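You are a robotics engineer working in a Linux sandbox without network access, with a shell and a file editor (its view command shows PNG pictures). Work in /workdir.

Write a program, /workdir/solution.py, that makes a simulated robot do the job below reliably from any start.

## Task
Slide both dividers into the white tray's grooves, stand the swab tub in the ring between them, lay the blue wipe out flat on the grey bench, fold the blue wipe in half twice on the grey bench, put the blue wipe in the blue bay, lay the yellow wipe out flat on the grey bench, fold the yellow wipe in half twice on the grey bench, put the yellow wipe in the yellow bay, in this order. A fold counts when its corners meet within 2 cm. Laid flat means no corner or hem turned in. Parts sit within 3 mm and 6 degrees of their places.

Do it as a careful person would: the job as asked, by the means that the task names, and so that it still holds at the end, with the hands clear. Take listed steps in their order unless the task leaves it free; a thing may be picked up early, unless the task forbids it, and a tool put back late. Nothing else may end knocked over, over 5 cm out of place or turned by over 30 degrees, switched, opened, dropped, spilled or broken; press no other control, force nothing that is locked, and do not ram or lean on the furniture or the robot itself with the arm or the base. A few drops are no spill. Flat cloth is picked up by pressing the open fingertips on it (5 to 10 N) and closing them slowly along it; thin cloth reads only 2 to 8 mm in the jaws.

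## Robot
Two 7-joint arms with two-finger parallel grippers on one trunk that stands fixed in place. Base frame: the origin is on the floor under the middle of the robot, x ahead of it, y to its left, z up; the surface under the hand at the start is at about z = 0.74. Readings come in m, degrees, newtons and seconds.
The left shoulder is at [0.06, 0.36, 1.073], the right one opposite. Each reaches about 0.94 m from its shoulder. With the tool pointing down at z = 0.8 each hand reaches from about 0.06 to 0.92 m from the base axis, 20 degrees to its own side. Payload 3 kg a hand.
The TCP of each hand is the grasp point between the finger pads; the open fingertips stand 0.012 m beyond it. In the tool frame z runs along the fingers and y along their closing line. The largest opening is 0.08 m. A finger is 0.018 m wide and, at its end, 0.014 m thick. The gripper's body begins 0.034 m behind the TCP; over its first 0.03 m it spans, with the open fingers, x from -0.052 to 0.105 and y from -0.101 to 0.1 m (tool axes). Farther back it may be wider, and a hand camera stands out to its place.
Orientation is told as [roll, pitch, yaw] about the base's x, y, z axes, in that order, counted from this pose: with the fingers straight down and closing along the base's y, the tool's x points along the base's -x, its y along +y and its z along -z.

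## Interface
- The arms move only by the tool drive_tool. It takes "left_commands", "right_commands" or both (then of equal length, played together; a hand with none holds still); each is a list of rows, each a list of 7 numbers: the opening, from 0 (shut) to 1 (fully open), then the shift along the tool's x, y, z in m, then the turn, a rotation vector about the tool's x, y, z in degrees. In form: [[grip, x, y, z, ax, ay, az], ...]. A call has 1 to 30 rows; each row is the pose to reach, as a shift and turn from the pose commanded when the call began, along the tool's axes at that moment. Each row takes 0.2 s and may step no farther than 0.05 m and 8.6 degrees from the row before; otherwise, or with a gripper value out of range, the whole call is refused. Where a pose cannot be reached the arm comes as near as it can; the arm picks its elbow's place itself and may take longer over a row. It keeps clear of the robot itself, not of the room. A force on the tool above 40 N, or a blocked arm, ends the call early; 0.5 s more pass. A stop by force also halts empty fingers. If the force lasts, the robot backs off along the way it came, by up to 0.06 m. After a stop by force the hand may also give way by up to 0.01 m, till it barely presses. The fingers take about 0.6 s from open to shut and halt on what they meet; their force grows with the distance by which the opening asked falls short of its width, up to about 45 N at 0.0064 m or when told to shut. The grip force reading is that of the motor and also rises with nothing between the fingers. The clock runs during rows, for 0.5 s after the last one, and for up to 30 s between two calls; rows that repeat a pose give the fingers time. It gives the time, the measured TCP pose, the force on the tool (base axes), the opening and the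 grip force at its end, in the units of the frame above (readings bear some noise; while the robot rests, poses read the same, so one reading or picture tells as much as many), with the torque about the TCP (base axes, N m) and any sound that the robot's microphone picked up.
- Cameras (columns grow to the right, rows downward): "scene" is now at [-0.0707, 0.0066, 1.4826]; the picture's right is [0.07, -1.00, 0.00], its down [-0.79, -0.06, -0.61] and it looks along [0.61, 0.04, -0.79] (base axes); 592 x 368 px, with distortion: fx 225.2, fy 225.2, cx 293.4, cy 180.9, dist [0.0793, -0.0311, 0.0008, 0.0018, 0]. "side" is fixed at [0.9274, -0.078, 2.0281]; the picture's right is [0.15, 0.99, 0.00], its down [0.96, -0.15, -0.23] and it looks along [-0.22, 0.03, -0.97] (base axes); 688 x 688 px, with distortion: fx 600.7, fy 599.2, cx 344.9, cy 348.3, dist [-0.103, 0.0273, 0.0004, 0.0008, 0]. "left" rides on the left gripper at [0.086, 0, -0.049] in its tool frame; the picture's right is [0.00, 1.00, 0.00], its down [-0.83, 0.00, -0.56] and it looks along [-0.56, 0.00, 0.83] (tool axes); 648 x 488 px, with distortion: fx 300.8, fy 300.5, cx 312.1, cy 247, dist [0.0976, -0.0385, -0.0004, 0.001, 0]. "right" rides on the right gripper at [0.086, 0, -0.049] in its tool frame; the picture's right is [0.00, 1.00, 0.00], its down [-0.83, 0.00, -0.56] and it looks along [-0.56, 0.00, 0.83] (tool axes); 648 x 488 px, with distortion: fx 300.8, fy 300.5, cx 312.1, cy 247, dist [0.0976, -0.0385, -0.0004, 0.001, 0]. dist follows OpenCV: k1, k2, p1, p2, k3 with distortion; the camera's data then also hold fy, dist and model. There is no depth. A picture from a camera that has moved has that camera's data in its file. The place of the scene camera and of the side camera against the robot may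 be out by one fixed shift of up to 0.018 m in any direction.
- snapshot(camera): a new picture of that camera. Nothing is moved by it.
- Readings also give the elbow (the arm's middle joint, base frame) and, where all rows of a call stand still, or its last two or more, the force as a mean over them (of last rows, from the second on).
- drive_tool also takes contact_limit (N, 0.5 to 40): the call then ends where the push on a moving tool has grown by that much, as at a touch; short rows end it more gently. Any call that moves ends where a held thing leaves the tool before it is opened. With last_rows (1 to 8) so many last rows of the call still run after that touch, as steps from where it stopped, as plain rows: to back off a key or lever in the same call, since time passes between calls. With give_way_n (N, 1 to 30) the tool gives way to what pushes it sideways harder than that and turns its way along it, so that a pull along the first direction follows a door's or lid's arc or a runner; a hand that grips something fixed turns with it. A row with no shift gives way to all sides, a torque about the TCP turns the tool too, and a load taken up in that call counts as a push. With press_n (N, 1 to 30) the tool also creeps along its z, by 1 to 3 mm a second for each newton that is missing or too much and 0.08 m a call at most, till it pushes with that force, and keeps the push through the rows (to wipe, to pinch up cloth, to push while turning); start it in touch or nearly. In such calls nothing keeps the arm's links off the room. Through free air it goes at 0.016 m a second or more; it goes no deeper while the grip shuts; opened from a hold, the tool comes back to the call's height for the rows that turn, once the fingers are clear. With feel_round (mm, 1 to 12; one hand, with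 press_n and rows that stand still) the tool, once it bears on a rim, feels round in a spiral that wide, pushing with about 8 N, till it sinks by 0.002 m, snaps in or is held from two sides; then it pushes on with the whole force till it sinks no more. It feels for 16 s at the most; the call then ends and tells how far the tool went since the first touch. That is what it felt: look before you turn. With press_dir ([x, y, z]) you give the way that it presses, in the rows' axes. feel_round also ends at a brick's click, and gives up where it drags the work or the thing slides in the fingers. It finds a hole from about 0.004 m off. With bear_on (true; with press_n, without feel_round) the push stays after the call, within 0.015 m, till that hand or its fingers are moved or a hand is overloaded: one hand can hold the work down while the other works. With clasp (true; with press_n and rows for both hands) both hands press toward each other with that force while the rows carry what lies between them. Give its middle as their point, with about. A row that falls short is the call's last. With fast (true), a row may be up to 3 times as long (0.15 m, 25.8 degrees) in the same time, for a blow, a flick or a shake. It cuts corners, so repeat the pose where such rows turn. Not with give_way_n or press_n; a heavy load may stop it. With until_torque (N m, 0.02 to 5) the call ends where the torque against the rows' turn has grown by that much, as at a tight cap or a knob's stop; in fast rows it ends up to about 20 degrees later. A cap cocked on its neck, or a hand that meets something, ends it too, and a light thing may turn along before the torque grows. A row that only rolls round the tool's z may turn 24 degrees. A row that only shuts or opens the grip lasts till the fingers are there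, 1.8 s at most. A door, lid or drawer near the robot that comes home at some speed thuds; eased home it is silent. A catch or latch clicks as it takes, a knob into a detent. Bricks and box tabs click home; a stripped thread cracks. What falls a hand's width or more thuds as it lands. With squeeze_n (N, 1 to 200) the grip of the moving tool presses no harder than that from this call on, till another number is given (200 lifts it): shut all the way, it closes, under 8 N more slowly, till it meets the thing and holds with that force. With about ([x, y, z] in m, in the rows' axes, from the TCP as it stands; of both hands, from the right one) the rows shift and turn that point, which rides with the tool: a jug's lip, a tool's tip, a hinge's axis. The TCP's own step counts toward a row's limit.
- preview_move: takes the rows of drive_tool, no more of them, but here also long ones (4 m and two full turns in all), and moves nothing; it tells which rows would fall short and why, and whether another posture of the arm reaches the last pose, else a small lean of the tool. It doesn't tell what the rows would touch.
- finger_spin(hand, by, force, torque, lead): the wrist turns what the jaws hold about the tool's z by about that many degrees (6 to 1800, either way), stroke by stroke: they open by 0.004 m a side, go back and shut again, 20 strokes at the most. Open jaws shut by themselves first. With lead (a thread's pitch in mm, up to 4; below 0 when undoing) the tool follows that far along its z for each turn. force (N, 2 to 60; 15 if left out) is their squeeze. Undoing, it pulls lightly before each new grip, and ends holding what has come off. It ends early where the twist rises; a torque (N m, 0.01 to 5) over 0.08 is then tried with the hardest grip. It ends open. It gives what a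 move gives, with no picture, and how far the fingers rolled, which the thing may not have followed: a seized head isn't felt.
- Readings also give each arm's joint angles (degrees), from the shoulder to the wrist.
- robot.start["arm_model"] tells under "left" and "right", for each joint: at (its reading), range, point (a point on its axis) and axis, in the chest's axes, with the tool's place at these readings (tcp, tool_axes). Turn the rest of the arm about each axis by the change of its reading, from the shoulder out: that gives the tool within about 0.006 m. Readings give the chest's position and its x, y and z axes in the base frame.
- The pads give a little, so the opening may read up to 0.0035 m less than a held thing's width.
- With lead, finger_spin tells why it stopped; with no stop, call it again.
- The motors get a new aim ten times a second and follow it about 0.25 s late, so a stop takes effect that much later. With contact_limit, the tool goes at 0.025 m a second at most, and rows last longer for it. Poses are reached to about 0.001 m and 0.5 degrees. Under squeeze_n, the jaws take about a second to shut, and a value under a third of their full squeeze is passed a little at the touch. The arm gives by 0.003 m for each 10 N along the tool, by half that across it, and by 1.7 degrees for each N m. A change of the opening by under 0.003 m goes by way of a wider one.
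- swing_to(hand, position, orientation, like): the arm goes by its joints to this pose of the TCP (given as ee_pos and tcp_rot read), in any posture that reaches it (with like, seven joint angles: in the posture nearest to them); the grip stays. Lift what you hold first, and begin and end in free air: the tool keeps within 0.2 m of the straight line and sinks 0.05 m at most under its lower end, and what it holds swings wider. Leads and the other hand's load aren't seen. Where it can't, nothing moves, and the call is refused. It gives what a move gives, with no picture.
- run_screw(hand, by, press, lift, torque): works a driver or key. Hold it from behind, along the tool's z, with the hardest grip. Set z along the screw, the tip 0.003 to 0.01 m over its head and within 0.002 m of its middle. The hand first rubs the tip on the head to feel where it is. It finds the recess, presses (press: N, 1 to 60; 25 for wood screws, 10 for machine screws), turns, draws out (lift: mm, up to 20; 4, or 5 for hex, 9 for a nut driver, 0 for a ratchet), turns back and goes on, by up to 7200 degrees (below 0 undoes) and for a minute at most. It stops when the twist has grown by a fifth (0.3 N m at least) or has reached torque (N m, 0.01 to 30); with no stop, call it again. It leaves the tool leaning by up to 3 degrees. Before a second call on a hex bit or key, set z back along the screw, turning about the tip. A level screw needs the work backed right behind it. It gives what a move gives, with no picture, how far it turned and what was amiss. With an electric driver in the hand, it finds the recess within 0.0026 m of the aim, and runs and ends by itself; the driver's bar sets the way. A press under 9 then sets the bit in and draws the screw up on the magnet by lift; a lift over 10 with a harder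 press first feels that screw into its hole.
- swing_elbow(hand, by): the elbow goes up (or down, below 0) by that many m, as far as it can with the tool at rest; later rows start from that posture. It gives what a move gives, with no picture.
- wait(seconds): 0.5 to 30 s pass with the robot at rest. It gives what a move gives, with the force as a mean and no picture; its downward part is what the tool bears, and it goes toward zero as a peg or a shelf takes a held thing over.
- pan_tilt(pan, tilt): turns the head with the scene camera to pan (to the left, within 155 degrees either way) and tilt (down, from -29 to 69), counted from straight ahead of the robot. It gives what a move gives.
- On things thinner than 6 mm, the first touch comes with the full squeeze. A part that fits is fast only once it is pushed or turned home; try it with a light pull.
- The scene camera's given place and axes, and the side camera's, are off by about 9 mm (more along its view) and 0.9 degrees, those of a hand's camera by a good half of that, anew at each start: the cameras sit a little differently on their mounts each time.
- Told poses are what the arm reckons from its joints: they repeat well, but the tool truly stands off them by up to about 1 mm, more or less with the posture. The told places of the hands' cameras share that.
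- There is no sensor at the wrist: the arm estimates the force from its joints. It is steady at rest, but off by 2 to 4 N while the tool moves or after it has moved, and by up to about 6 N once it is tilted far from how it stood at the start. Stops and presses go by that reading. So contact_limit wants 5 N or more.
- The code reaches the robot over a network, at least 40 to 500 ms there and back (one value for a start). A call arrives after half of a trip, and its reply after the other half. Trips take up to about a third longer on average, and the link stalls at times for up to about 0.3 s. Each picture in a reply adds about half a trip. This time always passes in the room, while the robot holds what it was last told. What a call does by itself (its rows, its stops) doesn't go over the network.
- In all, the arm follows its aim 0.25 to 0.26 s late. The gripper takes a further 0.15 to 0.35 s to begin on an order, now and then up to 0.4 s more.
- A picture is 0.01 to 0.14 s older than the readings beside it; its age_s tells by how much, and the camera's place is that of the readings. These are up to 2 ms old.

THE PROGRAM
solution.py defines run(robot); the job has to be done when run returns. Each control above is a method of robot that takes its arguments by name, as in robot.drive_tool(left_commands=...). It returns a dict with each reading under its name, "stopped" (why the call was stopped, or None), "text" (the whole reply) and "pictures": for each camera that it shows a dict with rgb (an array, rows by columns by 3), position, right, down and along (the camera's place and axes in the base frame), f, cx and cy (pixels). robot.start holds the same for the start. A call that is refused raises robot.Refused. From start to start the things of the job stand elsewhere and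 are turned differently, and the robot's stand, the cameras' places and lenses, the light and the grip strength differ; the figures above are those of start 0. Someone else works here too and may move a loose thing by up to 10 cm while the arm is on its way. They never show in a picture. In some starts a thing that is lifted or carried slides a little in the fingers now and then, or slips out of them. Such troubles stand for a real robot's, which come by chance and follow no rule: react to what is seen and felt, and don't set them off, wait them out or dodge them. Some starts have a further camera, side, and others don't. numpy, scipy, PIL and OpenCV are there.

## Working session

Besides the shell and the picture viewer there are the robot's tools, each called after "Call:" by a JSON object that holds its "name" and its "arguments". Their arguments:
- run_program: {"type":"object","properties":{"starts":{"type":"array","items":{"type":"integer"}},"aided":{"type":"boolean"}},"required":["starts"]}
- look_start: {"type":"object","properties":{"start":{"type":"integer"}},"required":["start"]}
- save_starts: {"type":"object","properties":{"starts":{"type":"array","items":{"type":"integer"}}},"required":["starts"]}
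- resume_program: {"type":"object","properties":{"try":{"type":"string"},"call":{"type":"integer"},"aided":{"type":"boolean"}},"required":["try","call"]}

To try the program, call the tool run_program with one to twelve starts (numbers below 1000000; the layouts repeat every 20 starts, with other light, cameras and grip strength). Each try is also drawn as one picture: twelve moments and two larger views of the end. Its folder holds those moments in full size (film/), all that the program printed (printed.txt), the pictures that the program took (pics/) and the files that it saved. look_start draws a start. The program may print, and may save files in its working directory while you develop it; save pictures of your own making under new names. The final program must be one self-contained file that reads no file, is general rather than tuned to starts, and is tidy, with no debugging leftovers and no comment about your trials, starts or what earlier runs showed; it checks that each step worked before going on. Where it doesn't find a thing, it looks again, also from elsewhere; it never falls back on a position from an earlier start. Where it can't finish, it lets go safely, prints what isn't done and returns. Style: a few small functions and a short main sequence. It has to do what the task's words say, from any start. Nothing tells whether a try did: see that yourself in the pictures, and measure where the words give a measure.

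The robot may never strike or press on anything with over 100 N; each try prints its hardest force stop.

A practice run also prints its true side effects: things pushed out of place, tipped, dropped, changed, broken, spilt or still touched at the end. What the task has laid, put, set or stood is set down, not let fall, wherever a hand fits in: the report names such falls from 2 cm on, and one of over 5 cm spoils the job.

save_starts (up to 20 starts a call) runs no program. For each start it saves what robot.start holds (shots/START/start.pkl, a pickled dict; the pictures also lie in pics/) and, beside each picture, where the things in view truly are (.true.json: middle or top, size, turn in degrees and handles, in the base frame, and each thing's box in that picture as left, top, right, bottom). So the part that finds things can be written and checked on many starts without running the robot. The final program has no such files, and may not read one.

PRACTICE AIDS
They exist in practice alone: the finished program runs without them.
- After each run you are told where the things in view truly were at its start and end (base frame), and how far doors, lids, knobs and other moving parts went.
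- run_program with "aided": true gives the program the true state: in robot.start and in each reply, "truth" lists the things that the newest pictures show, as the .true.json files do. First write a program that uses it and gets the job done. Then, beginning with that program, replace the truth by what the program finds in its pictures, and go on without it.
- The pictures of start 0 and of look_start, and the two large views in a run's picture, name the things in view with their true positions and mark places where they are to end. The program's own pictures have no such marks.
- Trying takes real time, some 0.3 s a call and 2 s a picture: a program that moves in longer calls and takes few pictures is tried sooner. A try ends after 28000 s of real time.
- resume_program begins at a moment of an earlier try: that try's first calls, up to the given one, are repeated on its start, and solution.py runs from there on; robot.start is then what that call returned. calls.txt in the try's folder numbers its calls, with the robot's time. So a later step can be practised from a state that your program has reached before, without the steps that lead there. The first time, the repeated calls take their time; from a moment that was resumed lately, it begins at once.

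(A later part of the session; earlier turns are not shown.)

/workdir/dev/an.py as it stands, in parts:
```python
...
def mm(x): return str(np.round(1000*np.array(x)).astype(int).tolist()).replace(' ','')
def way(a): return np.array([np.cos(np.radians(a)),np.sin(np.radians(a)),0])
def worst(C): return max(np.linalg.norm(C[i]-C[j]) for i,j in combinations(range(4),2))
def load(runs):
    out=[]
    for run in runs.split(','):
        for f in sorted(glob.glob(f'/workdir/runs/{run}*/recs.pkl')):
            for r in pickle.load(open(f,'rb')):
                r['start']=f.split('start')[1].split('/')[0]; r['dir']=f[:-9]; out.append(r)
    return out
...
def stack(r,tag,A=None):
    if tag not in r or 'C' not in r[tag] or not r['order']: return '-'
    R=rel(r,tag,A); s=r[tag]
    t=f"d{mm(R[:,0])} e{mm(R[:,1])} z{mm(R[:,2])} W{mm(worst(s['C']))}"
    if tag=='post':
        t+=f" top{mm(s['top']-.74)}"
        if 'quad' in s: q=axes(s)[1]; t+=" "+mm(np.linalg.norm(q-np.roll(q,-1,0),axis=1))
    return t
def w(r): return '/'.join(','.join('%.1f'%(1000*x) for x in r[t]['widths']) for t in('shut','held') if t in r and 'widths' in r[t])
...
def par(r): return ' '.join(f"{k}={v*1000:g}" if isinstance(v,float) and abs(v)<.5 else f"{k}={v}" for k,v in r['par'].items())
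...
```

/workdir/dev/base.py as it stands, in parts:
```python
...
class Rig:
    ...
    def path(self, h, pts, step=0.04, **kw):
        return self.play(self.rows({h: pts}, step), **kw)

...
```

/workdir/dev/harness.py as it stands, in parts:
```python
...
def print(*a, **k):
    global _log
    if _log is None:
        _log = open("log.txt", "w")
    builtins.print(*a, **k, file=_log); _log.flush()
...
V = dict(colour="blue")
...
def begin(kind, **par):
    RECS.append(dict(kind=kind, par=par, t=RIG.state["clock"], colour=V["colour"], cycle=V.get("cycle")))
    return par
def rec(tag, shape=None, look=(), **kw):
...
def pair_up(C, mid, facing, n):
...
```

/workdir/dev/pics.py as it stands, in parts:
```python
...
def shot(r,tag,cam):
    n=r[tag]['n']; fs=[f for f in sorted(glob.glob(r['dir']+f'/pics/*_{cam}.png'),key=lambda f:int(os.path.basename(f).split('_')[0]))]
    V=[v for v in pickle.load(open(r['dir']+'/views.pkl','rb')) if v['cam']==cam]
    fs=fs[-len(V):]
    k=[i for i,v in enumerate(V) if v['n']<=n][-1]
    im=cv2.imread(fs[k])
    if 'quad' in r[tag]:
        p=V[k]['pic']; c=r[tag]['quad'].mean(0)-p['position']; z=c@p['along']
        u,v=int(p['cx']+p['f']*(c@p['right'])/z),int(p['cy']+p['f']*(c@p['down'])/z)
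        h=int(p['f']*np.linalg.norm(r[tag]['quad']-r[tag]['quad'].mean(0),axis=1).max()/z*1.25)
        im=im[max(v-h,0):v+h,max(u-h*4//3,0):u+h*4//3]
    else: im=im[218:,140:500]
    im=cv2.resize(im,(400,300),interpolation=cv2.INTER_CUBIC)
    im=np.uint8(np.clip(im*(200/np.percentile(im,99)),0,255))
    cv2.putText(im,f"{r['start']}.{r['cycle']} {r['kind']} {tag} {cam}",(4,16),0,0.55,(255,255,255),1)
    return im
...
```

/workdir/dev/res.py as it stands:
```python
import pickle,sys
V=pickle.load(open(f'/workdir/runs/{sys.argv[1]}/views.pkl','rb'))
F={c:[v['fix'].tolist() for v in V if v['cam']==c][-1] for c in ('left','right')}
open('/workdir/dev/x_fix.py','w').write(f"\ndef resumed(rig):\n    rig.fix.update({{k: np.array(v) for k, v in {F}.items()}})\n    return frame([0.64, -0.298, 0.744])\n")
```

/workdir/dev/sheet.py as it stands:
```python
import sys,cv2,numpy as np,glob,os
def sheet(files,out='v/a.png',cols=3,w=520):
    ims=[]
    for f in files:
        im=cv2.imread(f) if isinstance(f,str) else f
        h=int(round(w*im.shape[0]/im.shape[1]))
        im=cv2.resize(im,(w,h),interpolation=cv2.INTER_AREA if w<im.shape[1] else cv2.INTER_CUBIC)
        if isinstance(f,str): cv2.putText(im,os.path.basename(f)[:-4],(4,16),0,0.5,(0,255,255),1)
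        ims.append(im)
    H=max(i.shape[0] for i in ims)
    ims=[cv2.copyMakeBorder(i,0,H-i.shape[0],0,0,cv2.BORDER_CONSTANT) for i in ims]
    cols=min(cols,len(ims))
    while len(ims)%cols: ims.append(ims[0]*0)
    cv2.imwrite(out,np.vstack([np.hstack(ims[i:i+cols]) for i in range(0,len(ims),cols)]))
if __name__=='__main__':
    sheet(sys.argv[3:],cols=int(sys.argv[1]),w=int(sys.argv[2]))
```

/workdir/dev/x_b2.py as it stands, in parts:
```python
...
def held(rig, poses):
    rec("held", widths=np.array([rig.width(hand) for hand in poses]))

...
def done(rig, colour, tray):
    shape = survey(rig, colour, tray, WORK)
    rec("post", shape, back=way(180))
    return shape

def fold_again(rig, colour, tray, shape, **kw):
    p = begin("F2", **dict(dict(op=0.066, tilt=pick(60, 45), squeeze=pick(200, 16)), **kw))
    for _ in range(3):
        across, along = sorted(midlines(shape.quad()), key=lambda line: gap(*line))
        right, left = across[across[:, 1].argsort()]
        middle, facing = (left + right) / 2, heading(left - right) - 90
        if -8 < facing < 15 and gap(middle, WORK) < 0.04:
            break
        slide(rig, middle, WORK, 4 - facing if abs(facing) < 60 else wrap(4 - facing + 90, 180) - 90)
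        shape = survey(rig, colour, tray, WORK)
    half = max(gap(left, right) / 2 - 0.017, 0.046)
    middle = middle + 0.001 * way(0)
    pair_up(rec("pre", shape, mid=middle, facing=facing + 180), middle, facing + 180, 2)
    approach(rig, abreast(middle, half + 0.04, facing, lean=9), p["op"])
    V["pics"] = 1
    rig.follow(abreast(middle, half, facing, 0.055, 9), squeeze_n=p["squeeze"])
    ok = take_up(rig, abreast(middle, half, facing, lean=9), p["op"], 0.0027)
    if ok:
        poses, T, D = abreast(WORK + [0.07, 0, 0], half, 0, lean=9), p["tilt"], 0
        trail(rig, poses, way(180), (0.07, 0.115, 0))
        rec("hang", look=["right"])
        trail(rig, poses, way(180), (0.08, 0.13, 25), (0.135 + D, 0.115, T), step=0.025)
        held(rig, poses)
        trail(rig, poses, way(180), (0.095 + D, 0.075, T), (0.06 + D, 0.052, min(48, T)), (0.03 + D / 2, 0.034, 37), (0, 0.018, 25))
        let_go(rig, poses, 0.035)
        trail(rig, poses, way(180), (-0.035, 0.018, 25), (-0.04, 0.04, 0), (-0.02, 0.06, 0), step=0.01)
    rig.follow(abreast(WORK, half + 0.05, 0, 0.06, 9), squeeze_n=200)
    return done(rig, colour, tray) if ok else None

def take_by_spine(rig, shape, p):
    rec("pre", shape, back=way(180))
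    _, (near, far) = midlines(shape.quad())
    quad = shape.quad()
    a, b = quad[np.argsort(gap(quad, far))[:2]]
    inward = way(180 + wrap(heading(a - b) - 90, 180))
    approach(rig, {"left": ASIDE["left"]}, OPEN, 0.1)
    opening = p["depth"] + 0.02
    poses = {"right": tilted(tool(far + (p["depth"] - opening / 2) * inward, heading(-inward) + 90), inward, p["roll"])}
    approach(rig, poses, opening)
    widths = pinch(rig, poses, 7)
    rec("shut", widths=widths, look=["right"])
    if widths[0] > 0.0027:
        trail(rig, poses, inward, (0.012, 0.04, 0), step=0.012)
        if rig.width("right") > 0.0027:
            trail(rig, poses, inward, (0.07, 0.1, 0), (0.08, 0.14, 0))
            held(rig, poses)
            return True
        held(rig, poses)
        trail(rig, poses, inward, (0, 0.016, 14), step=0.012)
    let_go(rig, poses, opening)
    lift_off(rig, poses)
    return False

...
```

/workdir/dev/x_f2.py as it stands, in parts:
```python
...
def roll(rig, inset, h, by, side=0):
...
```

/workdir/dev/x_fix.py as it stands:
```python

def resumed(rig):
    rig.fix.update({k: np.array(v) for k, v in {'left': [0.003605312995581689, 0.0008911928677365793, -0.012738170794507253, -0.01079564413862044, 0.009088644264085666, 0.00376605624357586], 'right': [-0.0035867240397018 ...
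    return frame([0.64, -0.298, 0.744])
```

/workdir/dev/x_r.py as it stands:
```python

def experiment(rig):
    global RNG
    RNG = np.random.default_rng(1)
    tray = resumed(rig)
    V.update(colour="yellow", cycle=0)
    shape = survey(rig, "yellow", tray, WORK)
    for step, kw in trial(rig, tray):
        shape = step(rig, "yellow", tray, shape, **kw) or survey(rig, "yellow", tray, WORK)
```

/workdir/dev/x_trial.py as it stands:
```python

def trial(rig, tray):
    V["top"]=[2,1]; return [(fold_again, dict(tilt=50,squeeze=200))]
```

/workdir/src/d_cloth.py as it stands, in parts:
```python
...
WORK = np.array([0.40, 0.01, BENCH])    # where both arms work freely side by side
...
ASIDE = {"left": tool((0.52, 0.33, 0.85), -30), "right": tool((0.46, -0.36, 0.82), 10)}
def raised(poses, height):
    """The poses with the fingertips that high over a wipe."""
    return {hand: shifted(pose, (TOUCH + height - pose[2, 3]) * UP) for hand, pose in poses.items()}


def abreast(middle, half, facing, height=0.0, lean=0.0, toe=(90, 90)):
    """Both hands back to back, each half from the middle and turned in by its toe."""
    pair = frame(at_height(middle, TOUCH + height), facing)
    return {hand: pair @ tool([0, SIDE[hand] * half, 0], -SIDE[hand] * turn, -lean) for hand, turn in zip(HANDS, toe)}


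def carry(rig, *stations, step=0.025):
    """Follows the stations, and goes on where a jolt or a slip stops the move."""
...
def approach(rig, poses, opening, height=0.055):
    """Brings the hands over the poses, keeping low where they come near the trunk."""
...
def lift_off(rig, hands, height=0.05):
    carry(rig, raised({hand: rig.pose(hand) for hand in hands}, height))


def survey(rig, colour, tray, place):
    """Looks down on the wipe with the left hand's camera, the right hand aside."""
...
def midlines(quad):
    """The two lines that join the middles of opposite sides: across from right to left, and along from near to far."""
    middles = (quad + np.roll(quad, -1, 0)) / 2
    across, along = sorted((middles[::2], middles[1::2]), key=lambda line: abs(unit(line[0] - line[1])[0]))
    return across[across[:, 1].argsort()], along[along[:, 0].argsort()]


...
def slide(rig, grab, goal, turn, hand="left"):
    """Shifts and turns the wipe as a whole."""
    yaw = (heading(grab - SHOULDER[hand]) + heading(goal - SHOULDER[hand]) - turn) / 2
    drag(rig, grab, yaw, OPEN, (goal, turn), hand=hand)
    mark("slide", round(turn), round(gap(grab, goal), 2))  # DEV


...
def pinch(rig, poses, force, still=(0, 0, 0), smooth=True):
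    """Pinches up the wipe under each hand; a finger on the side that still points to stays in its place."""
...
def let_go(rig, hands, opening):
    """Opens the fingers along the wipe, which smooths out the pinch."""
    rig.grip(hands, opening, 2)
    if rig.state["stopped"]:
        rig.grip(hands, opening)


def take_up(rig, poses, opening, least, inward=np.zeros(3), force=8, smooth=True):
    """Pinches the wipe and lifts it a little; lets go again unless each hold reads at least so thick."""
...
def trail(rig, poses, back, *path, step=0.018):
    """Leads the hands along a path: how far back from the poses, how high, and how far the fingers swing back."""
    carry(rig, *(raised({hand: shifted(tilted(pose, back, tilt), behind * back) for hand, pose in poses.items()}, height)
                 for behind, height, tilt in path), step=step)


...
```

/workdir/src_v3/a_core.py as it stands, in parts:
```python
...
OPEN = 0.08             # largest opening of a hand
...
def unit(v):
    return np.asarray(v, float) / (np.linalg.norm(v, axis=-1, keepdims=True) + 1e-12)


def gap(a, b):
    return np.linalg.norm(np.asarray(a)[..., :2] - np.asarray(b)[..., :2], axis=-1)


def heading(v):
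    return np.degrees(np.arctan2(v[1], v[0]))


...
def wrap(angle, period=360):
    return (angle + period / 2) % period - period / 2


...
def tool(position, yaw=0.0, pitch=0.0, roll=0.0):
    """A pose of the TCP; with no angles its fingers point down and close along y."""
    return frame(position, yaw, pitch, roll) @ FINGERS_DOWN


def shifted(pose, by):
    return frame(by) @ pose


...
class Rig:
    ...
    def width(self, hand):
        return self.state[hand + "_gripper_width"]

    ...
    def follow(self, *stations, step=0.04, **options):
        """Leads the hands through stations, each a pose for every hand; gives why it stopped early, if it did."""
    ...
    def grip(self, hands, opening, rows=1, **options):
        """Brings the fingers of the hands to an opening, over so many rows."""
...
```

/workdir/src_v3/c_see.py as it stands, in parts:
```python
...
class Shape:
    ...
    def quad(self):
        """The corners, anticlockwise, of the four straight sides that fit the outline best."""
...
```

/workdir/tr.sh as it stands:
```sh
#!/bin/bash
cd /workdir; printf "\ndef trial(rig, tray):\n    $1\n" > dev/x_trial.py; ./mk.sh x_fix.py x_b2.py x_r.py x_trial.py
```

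```bash
cd /workdir && python3 - <<'E'
s=open('dev/x_b2.py').read()
a=s.index('def fold_again'); b=s.index('def take_by_spine')
s=s[:a]+'''def fold_again(rig, colour, tray, shape, **kw):
    p = begin("F2", **dict(dict(op=0.069, tilt=50, end=0.01), **kw))
    for _ in range(3):
        across, along = sorted(midlines(shape.quad()), key=lambda line: gap(*line))
        right, left = across[across[:, 1].argsort()]
        middle, facing = (left + right) / 2, heading(left - right) - 90
        if -8 < facing < 15 and gap(middle, WORK) < 0.04:
            break
        slide(rig, middle, WORK, 4 - facing if abs(facing) < 60 else wrap(4 - facing + 90, 180) - 90)
        shape = survey(rig, colour, tray, WORK)
    half = max(gap(left, right) / 2 - 0.017, 0.046)
    middle = middle + 0.001 * way(0)
    pair_up(rec("pre", shape, mid=middle, facing=facing + 180), middle, facing + 180, 2)
    approach(rig, abreast(middle, half + 0.04, facing, lean=9), p["op"])
    V["pics"] = 1
    ok = take_up(rig, abreast(middle, half, facing, lean=9), p["op"], 0.0027)
    if ok:
        poses, T = abreast(WORK + [0.05, 0, 0], half, 0, lean=9), p["tilt"]
        trail(rig, poses, way(180), (0.05, 0.12, 0))
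        rec("hang", look=["right"])
        trail(rig, poses, way(180), (0.07, 0.135, 25), (0.13, 0.135, T), (0.245, 0.13, T), (0.245, 0.083, T), step=0.025)
        held(rig, poses)
        trail(rig, poses, way(180), (0.19, 0.07, T), (0.14, 0.052, 48), (0.06, 0.045, 44))
        rec("dragged", look=["right"])
        trail(rig, poses, way(180), (0.04, 0.022, 27), (0.04, p["end"], 0), step=0.01)
        rec("down", look=["right"])
        let_go(rig, poses, 0.03)
        rec("open", look=["right"])
        lift_off(rig, poses)
        rec("clear", look=["right"])
    carry(rig, abreast(WORK, half + 0.05, 0, 0.06, 9))
    return done(rig, colour, tray) if ok else None

'''+s[b:]
open('dev/x_b2.py','w').write(s)
open('dev/steps.py','w').write('''import sys; sys.path.insert(0,'/workdir/dev')
from an import *
for r in load(sys.argv[1]):
    if r['kind'] in sys.argv[2:]:
        print(r['start'],r['cycle'],r['kind'],par(r),w(r))
        for t,s in r.items():
            if isinstance(s,dict) and 'C' in s and r['order'] and worst(s['C'])<0.15:
                C=s['C'][r['order']]; R=(C-C[3])[:3]*[-1,1,1]
                print('  ',t,s['n'],'d',mm(R[:,0]),'e',mm(R[:,1]),'z',mm(R[:,2]),'W',mm(worst(C)),'top',mm(s['top']-.74),'ob',mm(C[3]-s['poses']['right'][:3,3]))
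''')
E
./tr.sh 'V["top"]=[2,1]; return [(fold_again, dict())]'
```

```text
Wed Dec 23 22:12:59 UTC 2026
```

Call:
{"name": "resume_program", "arguments": {"try": "034_start64", "call": 72, "aided": true}}

```text
start 64: the program ran to its end; ended at 190 s after 34 calls; force stops 0; side effects: none; picture: runs/039_start64/film.png
truly, at the start (base frame, m): red divider middle [0.839, -0.273, 0.774], turned -86.0 degrees; red divider middle [0.883, -0.27, 0.774], turned -86.0 degrees; swab tub middle [0.773, -0.015, 0.785], turned -66.0 degrees; blue wipe middle [0.641, 0.398, 0.76], its own corners [[0.567, 0.417, 0.742], [0.586, 0.33, 0.741], [0.659, 0.294, 0.741], [0.713, 0.483, 0.745]], 36% lying open; grey bench top [0.62, 0.052, 0.74], turned -90.0 degrees; blue bay top [0.64, -0.187, 0.744], turned 180.0 degrees; yellow wipe middle [0.701, 0.117, 0.753], its own corners [[0.721, 0.088, 0.747], [0.755, 0.193, 0.742], [0.653, 0.213, 0.741], [0.648, -0.001, 0.743]], 42% lying open; yellow bay top [0.64, -0.409, 0.744], turned 180.0 degrees; white tray middle [0.64, -0.298, 0.762], turned 180.0 degrees
truly, at the end (base frame, m): red divider middle [0.839, -0.273, 0.774], turned -86.0 degrees; red divider middle [0.883, -0.27, 0.774], turned -86.0 degrees; swab tub middle [0.773, -0.015, 0.785], turned -66.0 degrees; blue wipe middle [0.641, 0.398, 0.76], its own corners [[0.567, 0.417, 0.742], [0.586, 0.33, 0.741], [0.659, 0.294, 0.741], [0.713, 0.483, 0.745]], 36% lying open; grey bench top [0.62, 0.052, 0.74], turned -90.0 degrees; blue bay top [0.64, -0.187, 0.744], turned 180.0 degrees; yellow wipe middle [0.378, 0.006, 0.745], its own corners [[0.306, -0.042, 0.741], [0.32, -0.048, 0.744], [0.343, -0.069, 0.743], [0.327, -0.058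, 0.744]], 29% lying open; yellow bay top [0.64, -0.409, 0.744], turned 180.0 degrees; white tray middle [0.64, -0.298, 0.762], turned 180.0 degrees; black slotted rest middle [0.861, -0.272, 0.75], turned -86.0 degrees
real 135 elbows [0.426, -0.3802]
```

```bash
cd /workdir && python3 dev/steps.py 039 F2; grep '!!' runs/039_start64/log.txt | cut -c1-400; python3 dev/pics.py 039 F2 shut:right,hang:right,dragged:right,down:right,open:right,clear:right,post:left 4 400
```

```text
64 0 F2 op=69 tilt=50 end=10 4.2,3.6/3.9,3.9
   hang 16 d [31,25,1] e [14,26,11] z [-11,-31,-15] W 48 top 149 ob [16,-28,-94]
   held 18 d [22,16,-1] e [15,29,13] z [-2,-26,-14] W 42 top 109 ob [-3,-25,-94]
   dragged 21 d [14,35,17] e [15,24,10] z [4,-1,1] W 42 top 71 ob [-59,-32,-57]
   down 24 d [24,39,17] e [20,27,10] z [1,-2,1] W 47 top 39 ob [-66,-33,-22]
   open 27 d [25,38,16] e [21,27,10] z [1,-2,1] W 47 top 36 ob [-67,-33,-22]
   clear 30 d [23,37,16] e [21,27,11] z [1,-2,1] W 46 top 18 ob [-68,-32,-60]
   post 34 d [23,37,16] e [21,27,11] z [1,-2,1] W 46 top 18 ob [-117,291,-79]
```

View /workdir/v/a.png

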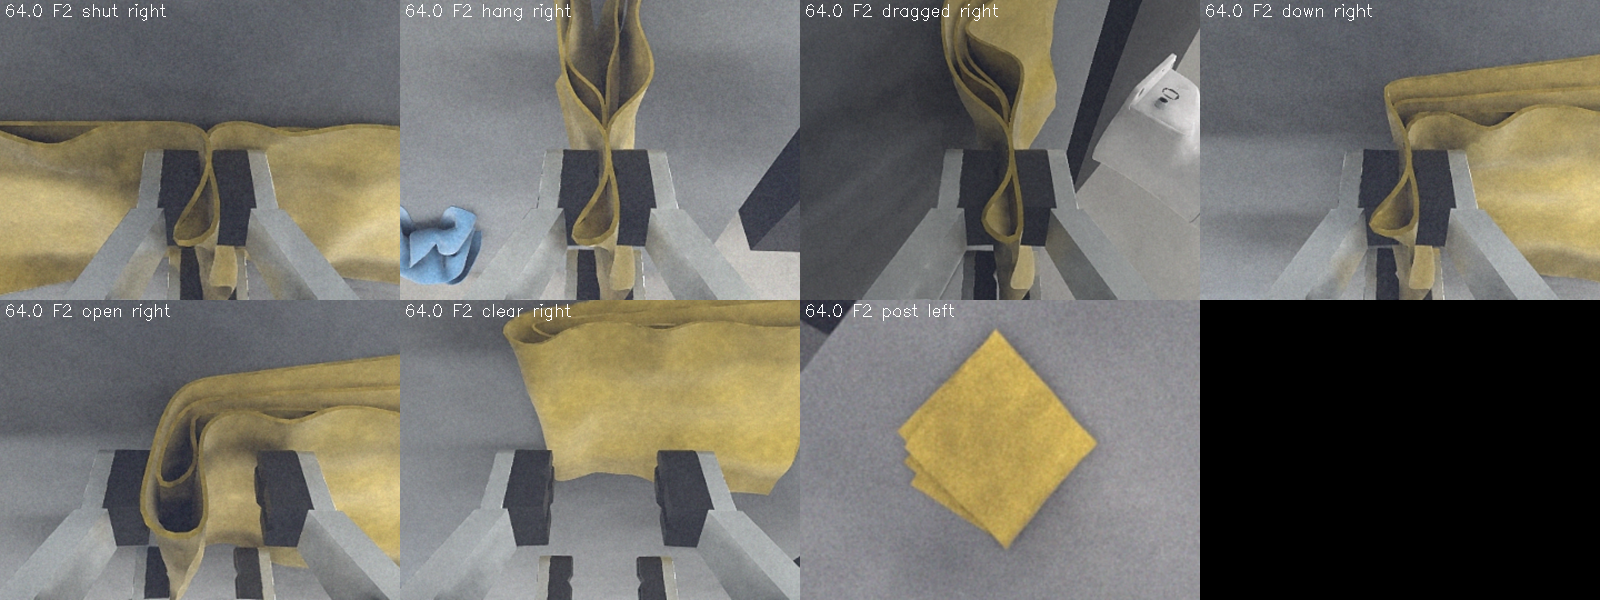

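```bash
cd /workdir && python3 - <<'E'
import sys; sys.path.insert(0,'dev')
from an import *
for r in load('033,034'):
    if r['kind']=='hop' and r['par']['side']!='spine':
        h=r.get('held')
        print(r['start'],par(r),w(r),'W',mm(worst(r['pre']['C'])),'->',stack(r,'post'),'held',mm(h['C'][r['order']]-h['poses']['right'][:3,3]) if h else '')
E
python3 dev/pics.py 033,034 hop post:left 8 200
```

```text
69 side=far depth=26 off=0 0.0 W 25 -> d[-8,-11,13] e[4,7,2] z[6,4,6] W25 top31 [130,122,122,134] held 
71 side=hem depth=18 off=0 1.8 W 18 -> d[0,6,2] e[-16,-5,-6] z[3,2,1] W16 top37 [134,123,120,117] held 
60 side=double depth=26 0.0/0.0 W 19 -> d[17,18,16] e[3,6,1] z[2,0,0] W19 top20 [128,123,123,126] held [[-128,184,-56],[-127,181,-58],[-128,186,-58],[-118,198,-58]]
60 side=corner depth=18 0.0/0.0 W 19 -> d[17,18,16] e[3,6,1] z[2,0,0] W19 top20 [128,123,123,125] held [[-121,215,-77],[-120,212,-79],[-121,217,-79],[-111,229,-79]]
61 side=double depth=26 0.0/0.0 W 25 -> d[22,25,21] e[2,5,8] z[2,1,0] W25 top18 [124,126,124,132] held [[-122,158,-63],[-122,154,-64],[-117,154,-65],[-108,176,-65]]
62 side=corner depth=18 4.5/4.5 W 17 -> d[10,18,12] e[22,20,10] z[6,5,5] W27 top24 [136,114,119,136] held [[-57,-1,-118],[-55,-2,-129],[-45,5,-134],[-29,15,-140]]
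63 side=corner depth=26 5.1/4.8 W 22 -> d[12,28,0] e[5,27,-15] z[10,0,12] W51 top32 [136,108,110,138] held [[-90,3,-82],[-91,-20,-89],[-67,20,-100],[-46,19,-118]]
64 side=corner depth=18 3.6/3.3 W 18 -> d[19,33,28] e[1,8,30] z[0,0,3] W41 top30 [127,117,114,147] held [[-85,0,-105],[-56,-4,-124],[-52,-6,-123],[-16,17,-128]]
64 side=corner depth=26 4.2/3.9 W 22 -> d[18,13,2] e[-8,-16,-16] z[11,-1,2] W23 top37 [122,120,113,126] held [[-73,-4,-93],[-58,3,-103],[-38,0,-103],[-33,4,-114]]
64 side=corner depth=18 3.3/3.3 W 23 -> d[28,20,9] e[-19,-31,-31] z[9,0,0] W37 top35 [121,119,108,129] held [[-76,-6,-101],[-59,3,-113],[-35,0,-112],[-18,0,-119]]
65 side=corner depth=26 0.0/0.0 W 18 -> d[0,11,11] e[-13,-1,2] z[1,3,2] W18 top18 [135,124,123,134] held [[-122,228,-78],[-121,212,-76],[-119,210,-77],[-113,219,-79]]
65 side=corner depth=26 0.0/0.0 W 18 -> d[0,11,11] e[-13,-1,2] z[1,3,2] W18 top18 [135,124,123,134] held [[-127,239,-79],[-126,223,-77],[-124,221,-78],[-118,230,-80]]
66 side=corner depth=26 4.2/4.2 W 9 -> d[14,17,15] e[-5,-3,5] z[1,-5,0] W18 top21 [124,120,120,131] held [[-66,-10,-102],[-65,-14,-107],[-63,-14,-105],[-56,0,-114]]
66 side=double depth=18 3.8/1.9 W 18 -> d[17,10,13] e[-10,4,8] z[-1,-3,1] W20 top49 [93,123,148,109] held [[6,-14,-150],[20,-18,-145],[32,-23,-157],[34,-8,-161]]
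66 side=double depth=18 1.9/1.9 W 37 -> d[64,53,31] e[23,25,-4] z[5,0,2] W68 top31 [143,128,130,128] held [[18,-25,-123],[31,-30,-127],[-13,-39,-167],[-14,-6,-168]]
67 side=double depth=26 0.0/0.0 W 18 -> d[17,18,14] e[-1,2,4] z[1,1,0] W18 top23 [127,124,124,126] held [[-124,177,-65],[-122,174,-65],[-118,175,-66],[-111,188,-66]]
67 side=corner depth=18 0.0/0.0 W 18 -> d[17,18,14] e[-1,2,4] z[1,1,0] W18 top23 [126,124,125,126] held [[-120,215,-79],[-118,212,-79],[-114,213,-80],[-107,226,-80]]
68 side=corner depth=18 3.3/3.3 W 18 -> d[43,35,29] e[-4,5,10] z[-3,-10,-8] W44 top30 [118,122,116,133] held [[-56,1,-120],[-42,1,-134],[-33,10,-131],[-11,30,-129]]
69 side=double depth=18 2.0/2.0 W 14 -> d[93,71,3] e[-8,-15,-16] z[0,0,0] W93 top35 [103,110,140,103] held [[-8,37,-132],[-19,30,-131],[-36,-44,-162],[-53,-45,-168]]
72 side=corner depth=18 3.6/3.6 W 19 -> d[10,13,16] e[14,6,19] z[5,2,1] W25 top31 [129,118,113,128] held [[59,2,-114],[56,-6,-128],[51,7,-126],[46,-16,-129]]
```

View /workdir/v/a.png

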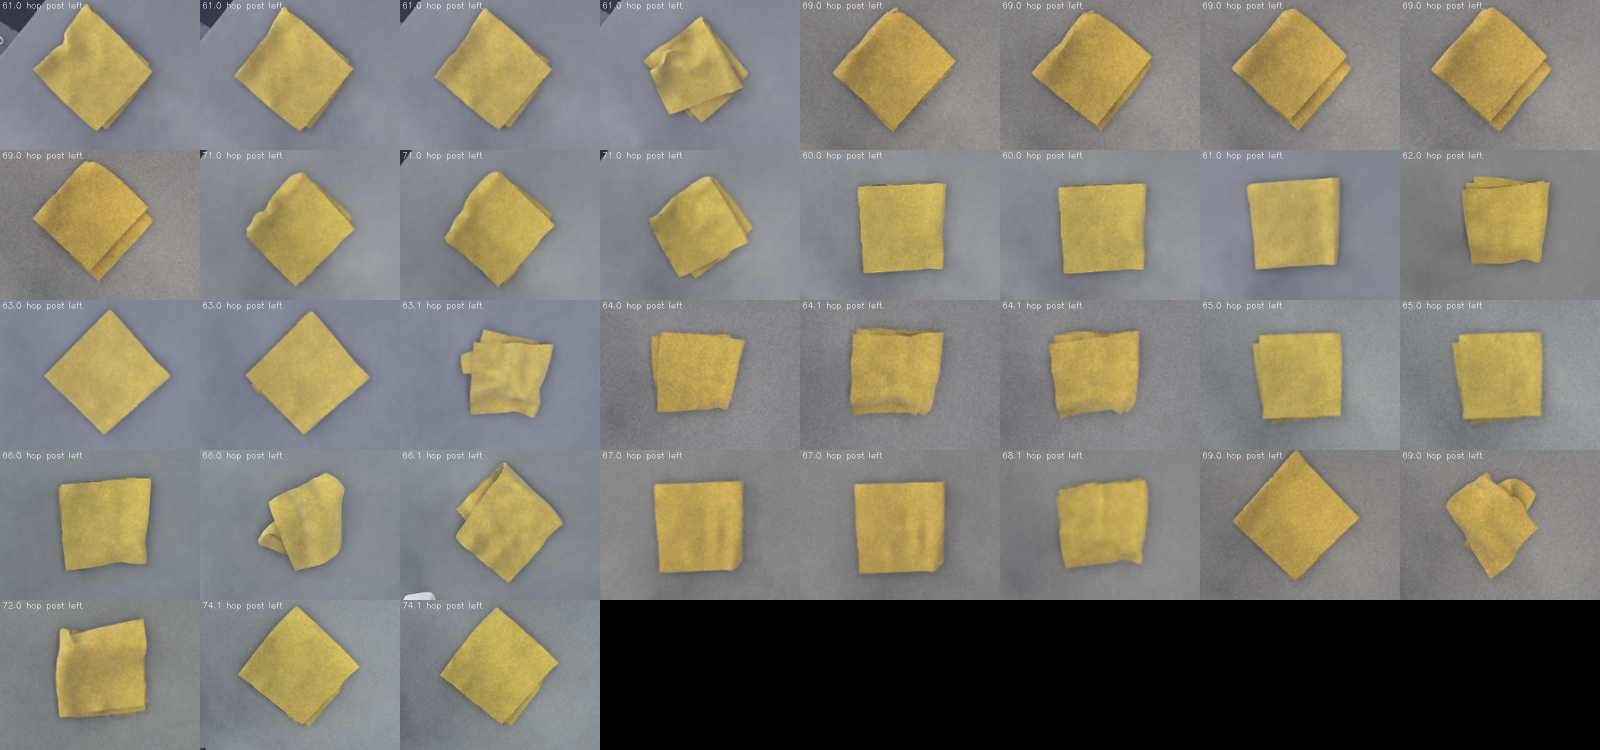

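```bash
cd /workdir && cat > dev/x_b3.py <<'E'

def open_first(shape):
    C = rec("pre", shape)
    quad = shape.quad()
    return np.roll(quad, -gap(quad, np.median(C, 0)).argmin(), 0)

def around(rig, colour, tray, shape, **kw):
    p = begin("around", **dict(dict(depth=0.018, dab="press"), **kw))
    quad = open_first(shape)
    out = unit(quad[0] - quad[2])
    approach(rig, {"left": ASIDE["left"]}, OPEN, 0.1)
    poses = {"right": tool(quad[0] - p["depth"] * out, heading(out))}
    opening = min(2 * p["depth"] + 0.035, OPEN)
    approach(rig, poses, opening)
    rec("shut", widths=pinch(rig, poses, 7), look=["right"])
    trail(rig, poses, -out, (0.012, 0.04, 0), (0.1, 0.16, 0))
    rec("held", widths=np.array([rig.width("right")]), look=["right"])
    poses = {"right": tool(WORK + 0.045 * out + [0.02, 0, 0], heading(out))}
    trail(rig, poses, -out, (0.13, 0.16, 0), (0.06, 0.08, 0), (0.0, 0.01, 0), (0, 0.004, 0))
    let_go(rig, poses, 0.04)
    lift_off(rig, poses, 0.04)
    C = rec("open", look=["right"])
    rig.grip(poses, 0.0)
    for k, behind in enumerate(p.get("dabs", (0.015, -0.005))):
        spot = {"right": shifted(poses["right"], -behind * out)}
        rig.follow(raised(spot, 0.04))
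        rig.follow(raised(spot, 0.004), step=0.008)
        if p["dab"] == "spread": rig.grip(poses, 0.03, 3)
        lift_off(rig, poses, 0.04)
        rig.grip(poses, 0.0)
        rec(f"dab{k}", look=["right"])
    return done(rig, colour, tray)
E
sed -i 's/x_b2.py/x_b2.py x_b3.py/' tr.sh; python3 dev/res.py 034_start66; ./tr.sh 'V["order"]=[2,3,0,1]; return [(around, dict())]'
```

```text
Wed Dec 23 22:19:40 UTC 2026
```

Call:
{"name": "resume_program", "arguments": {"try": "034_start66", "call": 93, "aided": true}}

```text
start 66: the program ran to its end; ended at 209 s after 37 calls; force stops 2, the hardest at 40 N; side effects: none; picture: runs/040_start66/film.png
truly, at the start (base frame, m): red divider middle [0.793, -0.316, 0.774], turned -111.0 degrees; red divider middle [0.834, -0.332, 0.774], turned -111.0 degrees; swab tub middle [0.868, -0.104, 0.785], turned -23.0 degrees; blue wipe middle [0.686, 0.41, 0.756], its own corners [[0.635, 0.464, 0.741], [0.609, 0.399, 0.741], [0.679, 0.289, 0.742], [0.781, 0.454, 0.745]], 35% lying open; grey bench top [0.62, 0.052, 0.74], turned -90.0 degrees; blue bay top [0.64, -0.187, 0.744], turned 180.0 degrees; yellow wipe middle [0.79, 0.094, 0.756], its own corners [[0.83, 0.068, 0.741], [0.836, 0.187, 0.741], [0.764, 0.176, 0.745], [0.741, -0.019, 0.745]], 37% lying open; yellow bay top [0.64, -0.409, 0.744], turned 180.0 degrees; white tray middle [0.64, -0.298, 0.762], turned 180.0 degrees
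truly, at the end (base frame, m): red divider middle [0.793, -0.316, 0.774], turned -111.0 degrees; red divider middle [0.834, -0.332, 0.774], turned -111.0 degrees; swab tub middle [0.868, -0.104, 0.785], turned -23.0 degrees; blue wipe middle [0.686, 0.41, 0.756], its own corners [[0.635, 0.464, 0.741], [0.609, 0.399, 0.741], [0.679, 0.289, 0.742], [0.781, 0.454, 0.745]], 35% lying open; grey bench top [0.62, 0.052, 0.74], turned -90.0 degrees; blue bay top [0.64, -0.187, 0.744], turned 180.0 degrees; yellow wipe middle [0.409, 0.028, 0.747], its own corners [[0.471, -0.025, 0.742], [0.469, -0.022, 0.741], [0.468, -0.031, 0.748], [0.472, -0.026, 0.744]], 24% lying open; yellow bay top [0.64, -0.409, 0.744], turned 180.0 degrees; white tray middle [0.64, -0.298, 0.762], turned 180.0 degrees; black slotted rest middle [0.813, -0.324, 0.75], turned -111.0 degrees
real 73 elbows [0.3919, -0.3877]
```

```bash
cd /workdir && python3 dev/steps.py 040 around; grep '!!' runs/040_start66/log.txt | cut -c1-400; sed -i 's/else: im=im\[218:,140:500\]/else: im=im[int(os.environ.get("TOP",218)):,140-(218-int(os.environ.get("TOP",218)))*2\/\/3:500+(218-int(os.environ.get("TOP",218)))*2\/\/3]/' dev/pics.py; TOP=100 python3 dev/pics.py 040 around pre:left,shut:right,held:right,open:right,dab0:right,dab1:right,post:left 4 400
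```

```text
66 0 around depth=18 dab=press 5.1/5.1
   pre 2 d [-8,-9,-8] e [-4,-2,0] z [4,3,1] W 10 top 14 ob [-14,311,-81]
   shut 13 d [-6,-1,0] e [-1,-1,-3] z [28,13,18] W 29 top 31 ob [7,-3,-13]
   held 16 d [-8,-2,-1] e [-1,-1,-3] z [29,13,18] W 30 top 188 ob [6,-3,-14]
   open 21 d [-1,-2,0] e [-9,-3,-5] z [22,12,12] W 24 top 26 ob [17,2,-53]
   dab0 28 d [0,-3,-2] e [-10,-4,-3] z [8,3,2] W 13 top 23 ob [27,-10,-53]
   dab1 34 d [1,-3,-2] e [-9,-4,-3] z [7,3,1] W 11 top 23 ob [14,3,-52]
   post 37 d [1,-3,-2] e [-9,-4,-3] z [7,3,1] W 11 top 23 ob [9,339,-79]
[8] t179.3  r:[0.4421,-0.0405,0.7541][0.2,0.0,-44.2] F[1.7,0.3,0.5] w0.0618 ey-0.24 j[27,29,9,134,-17,16,96]  !! stopped in row 3 (right hand): the force on the tool passed its limit at 40 N (the readings are from after the stop); the commanded pose is now the me
[9] t180.6  r:[0.4433,-0.0391,0.7544][0.1,0.0,-44.1] F[0.9,-2.3,3.8] w0.0058 ey-0.24 j[27,30,9,134,-17,16,96]  !! stopped in row 1 (right hand): the force on the tool passed its limit at 40 N (the readings are from after the stop); the commanded pose is now the me
```

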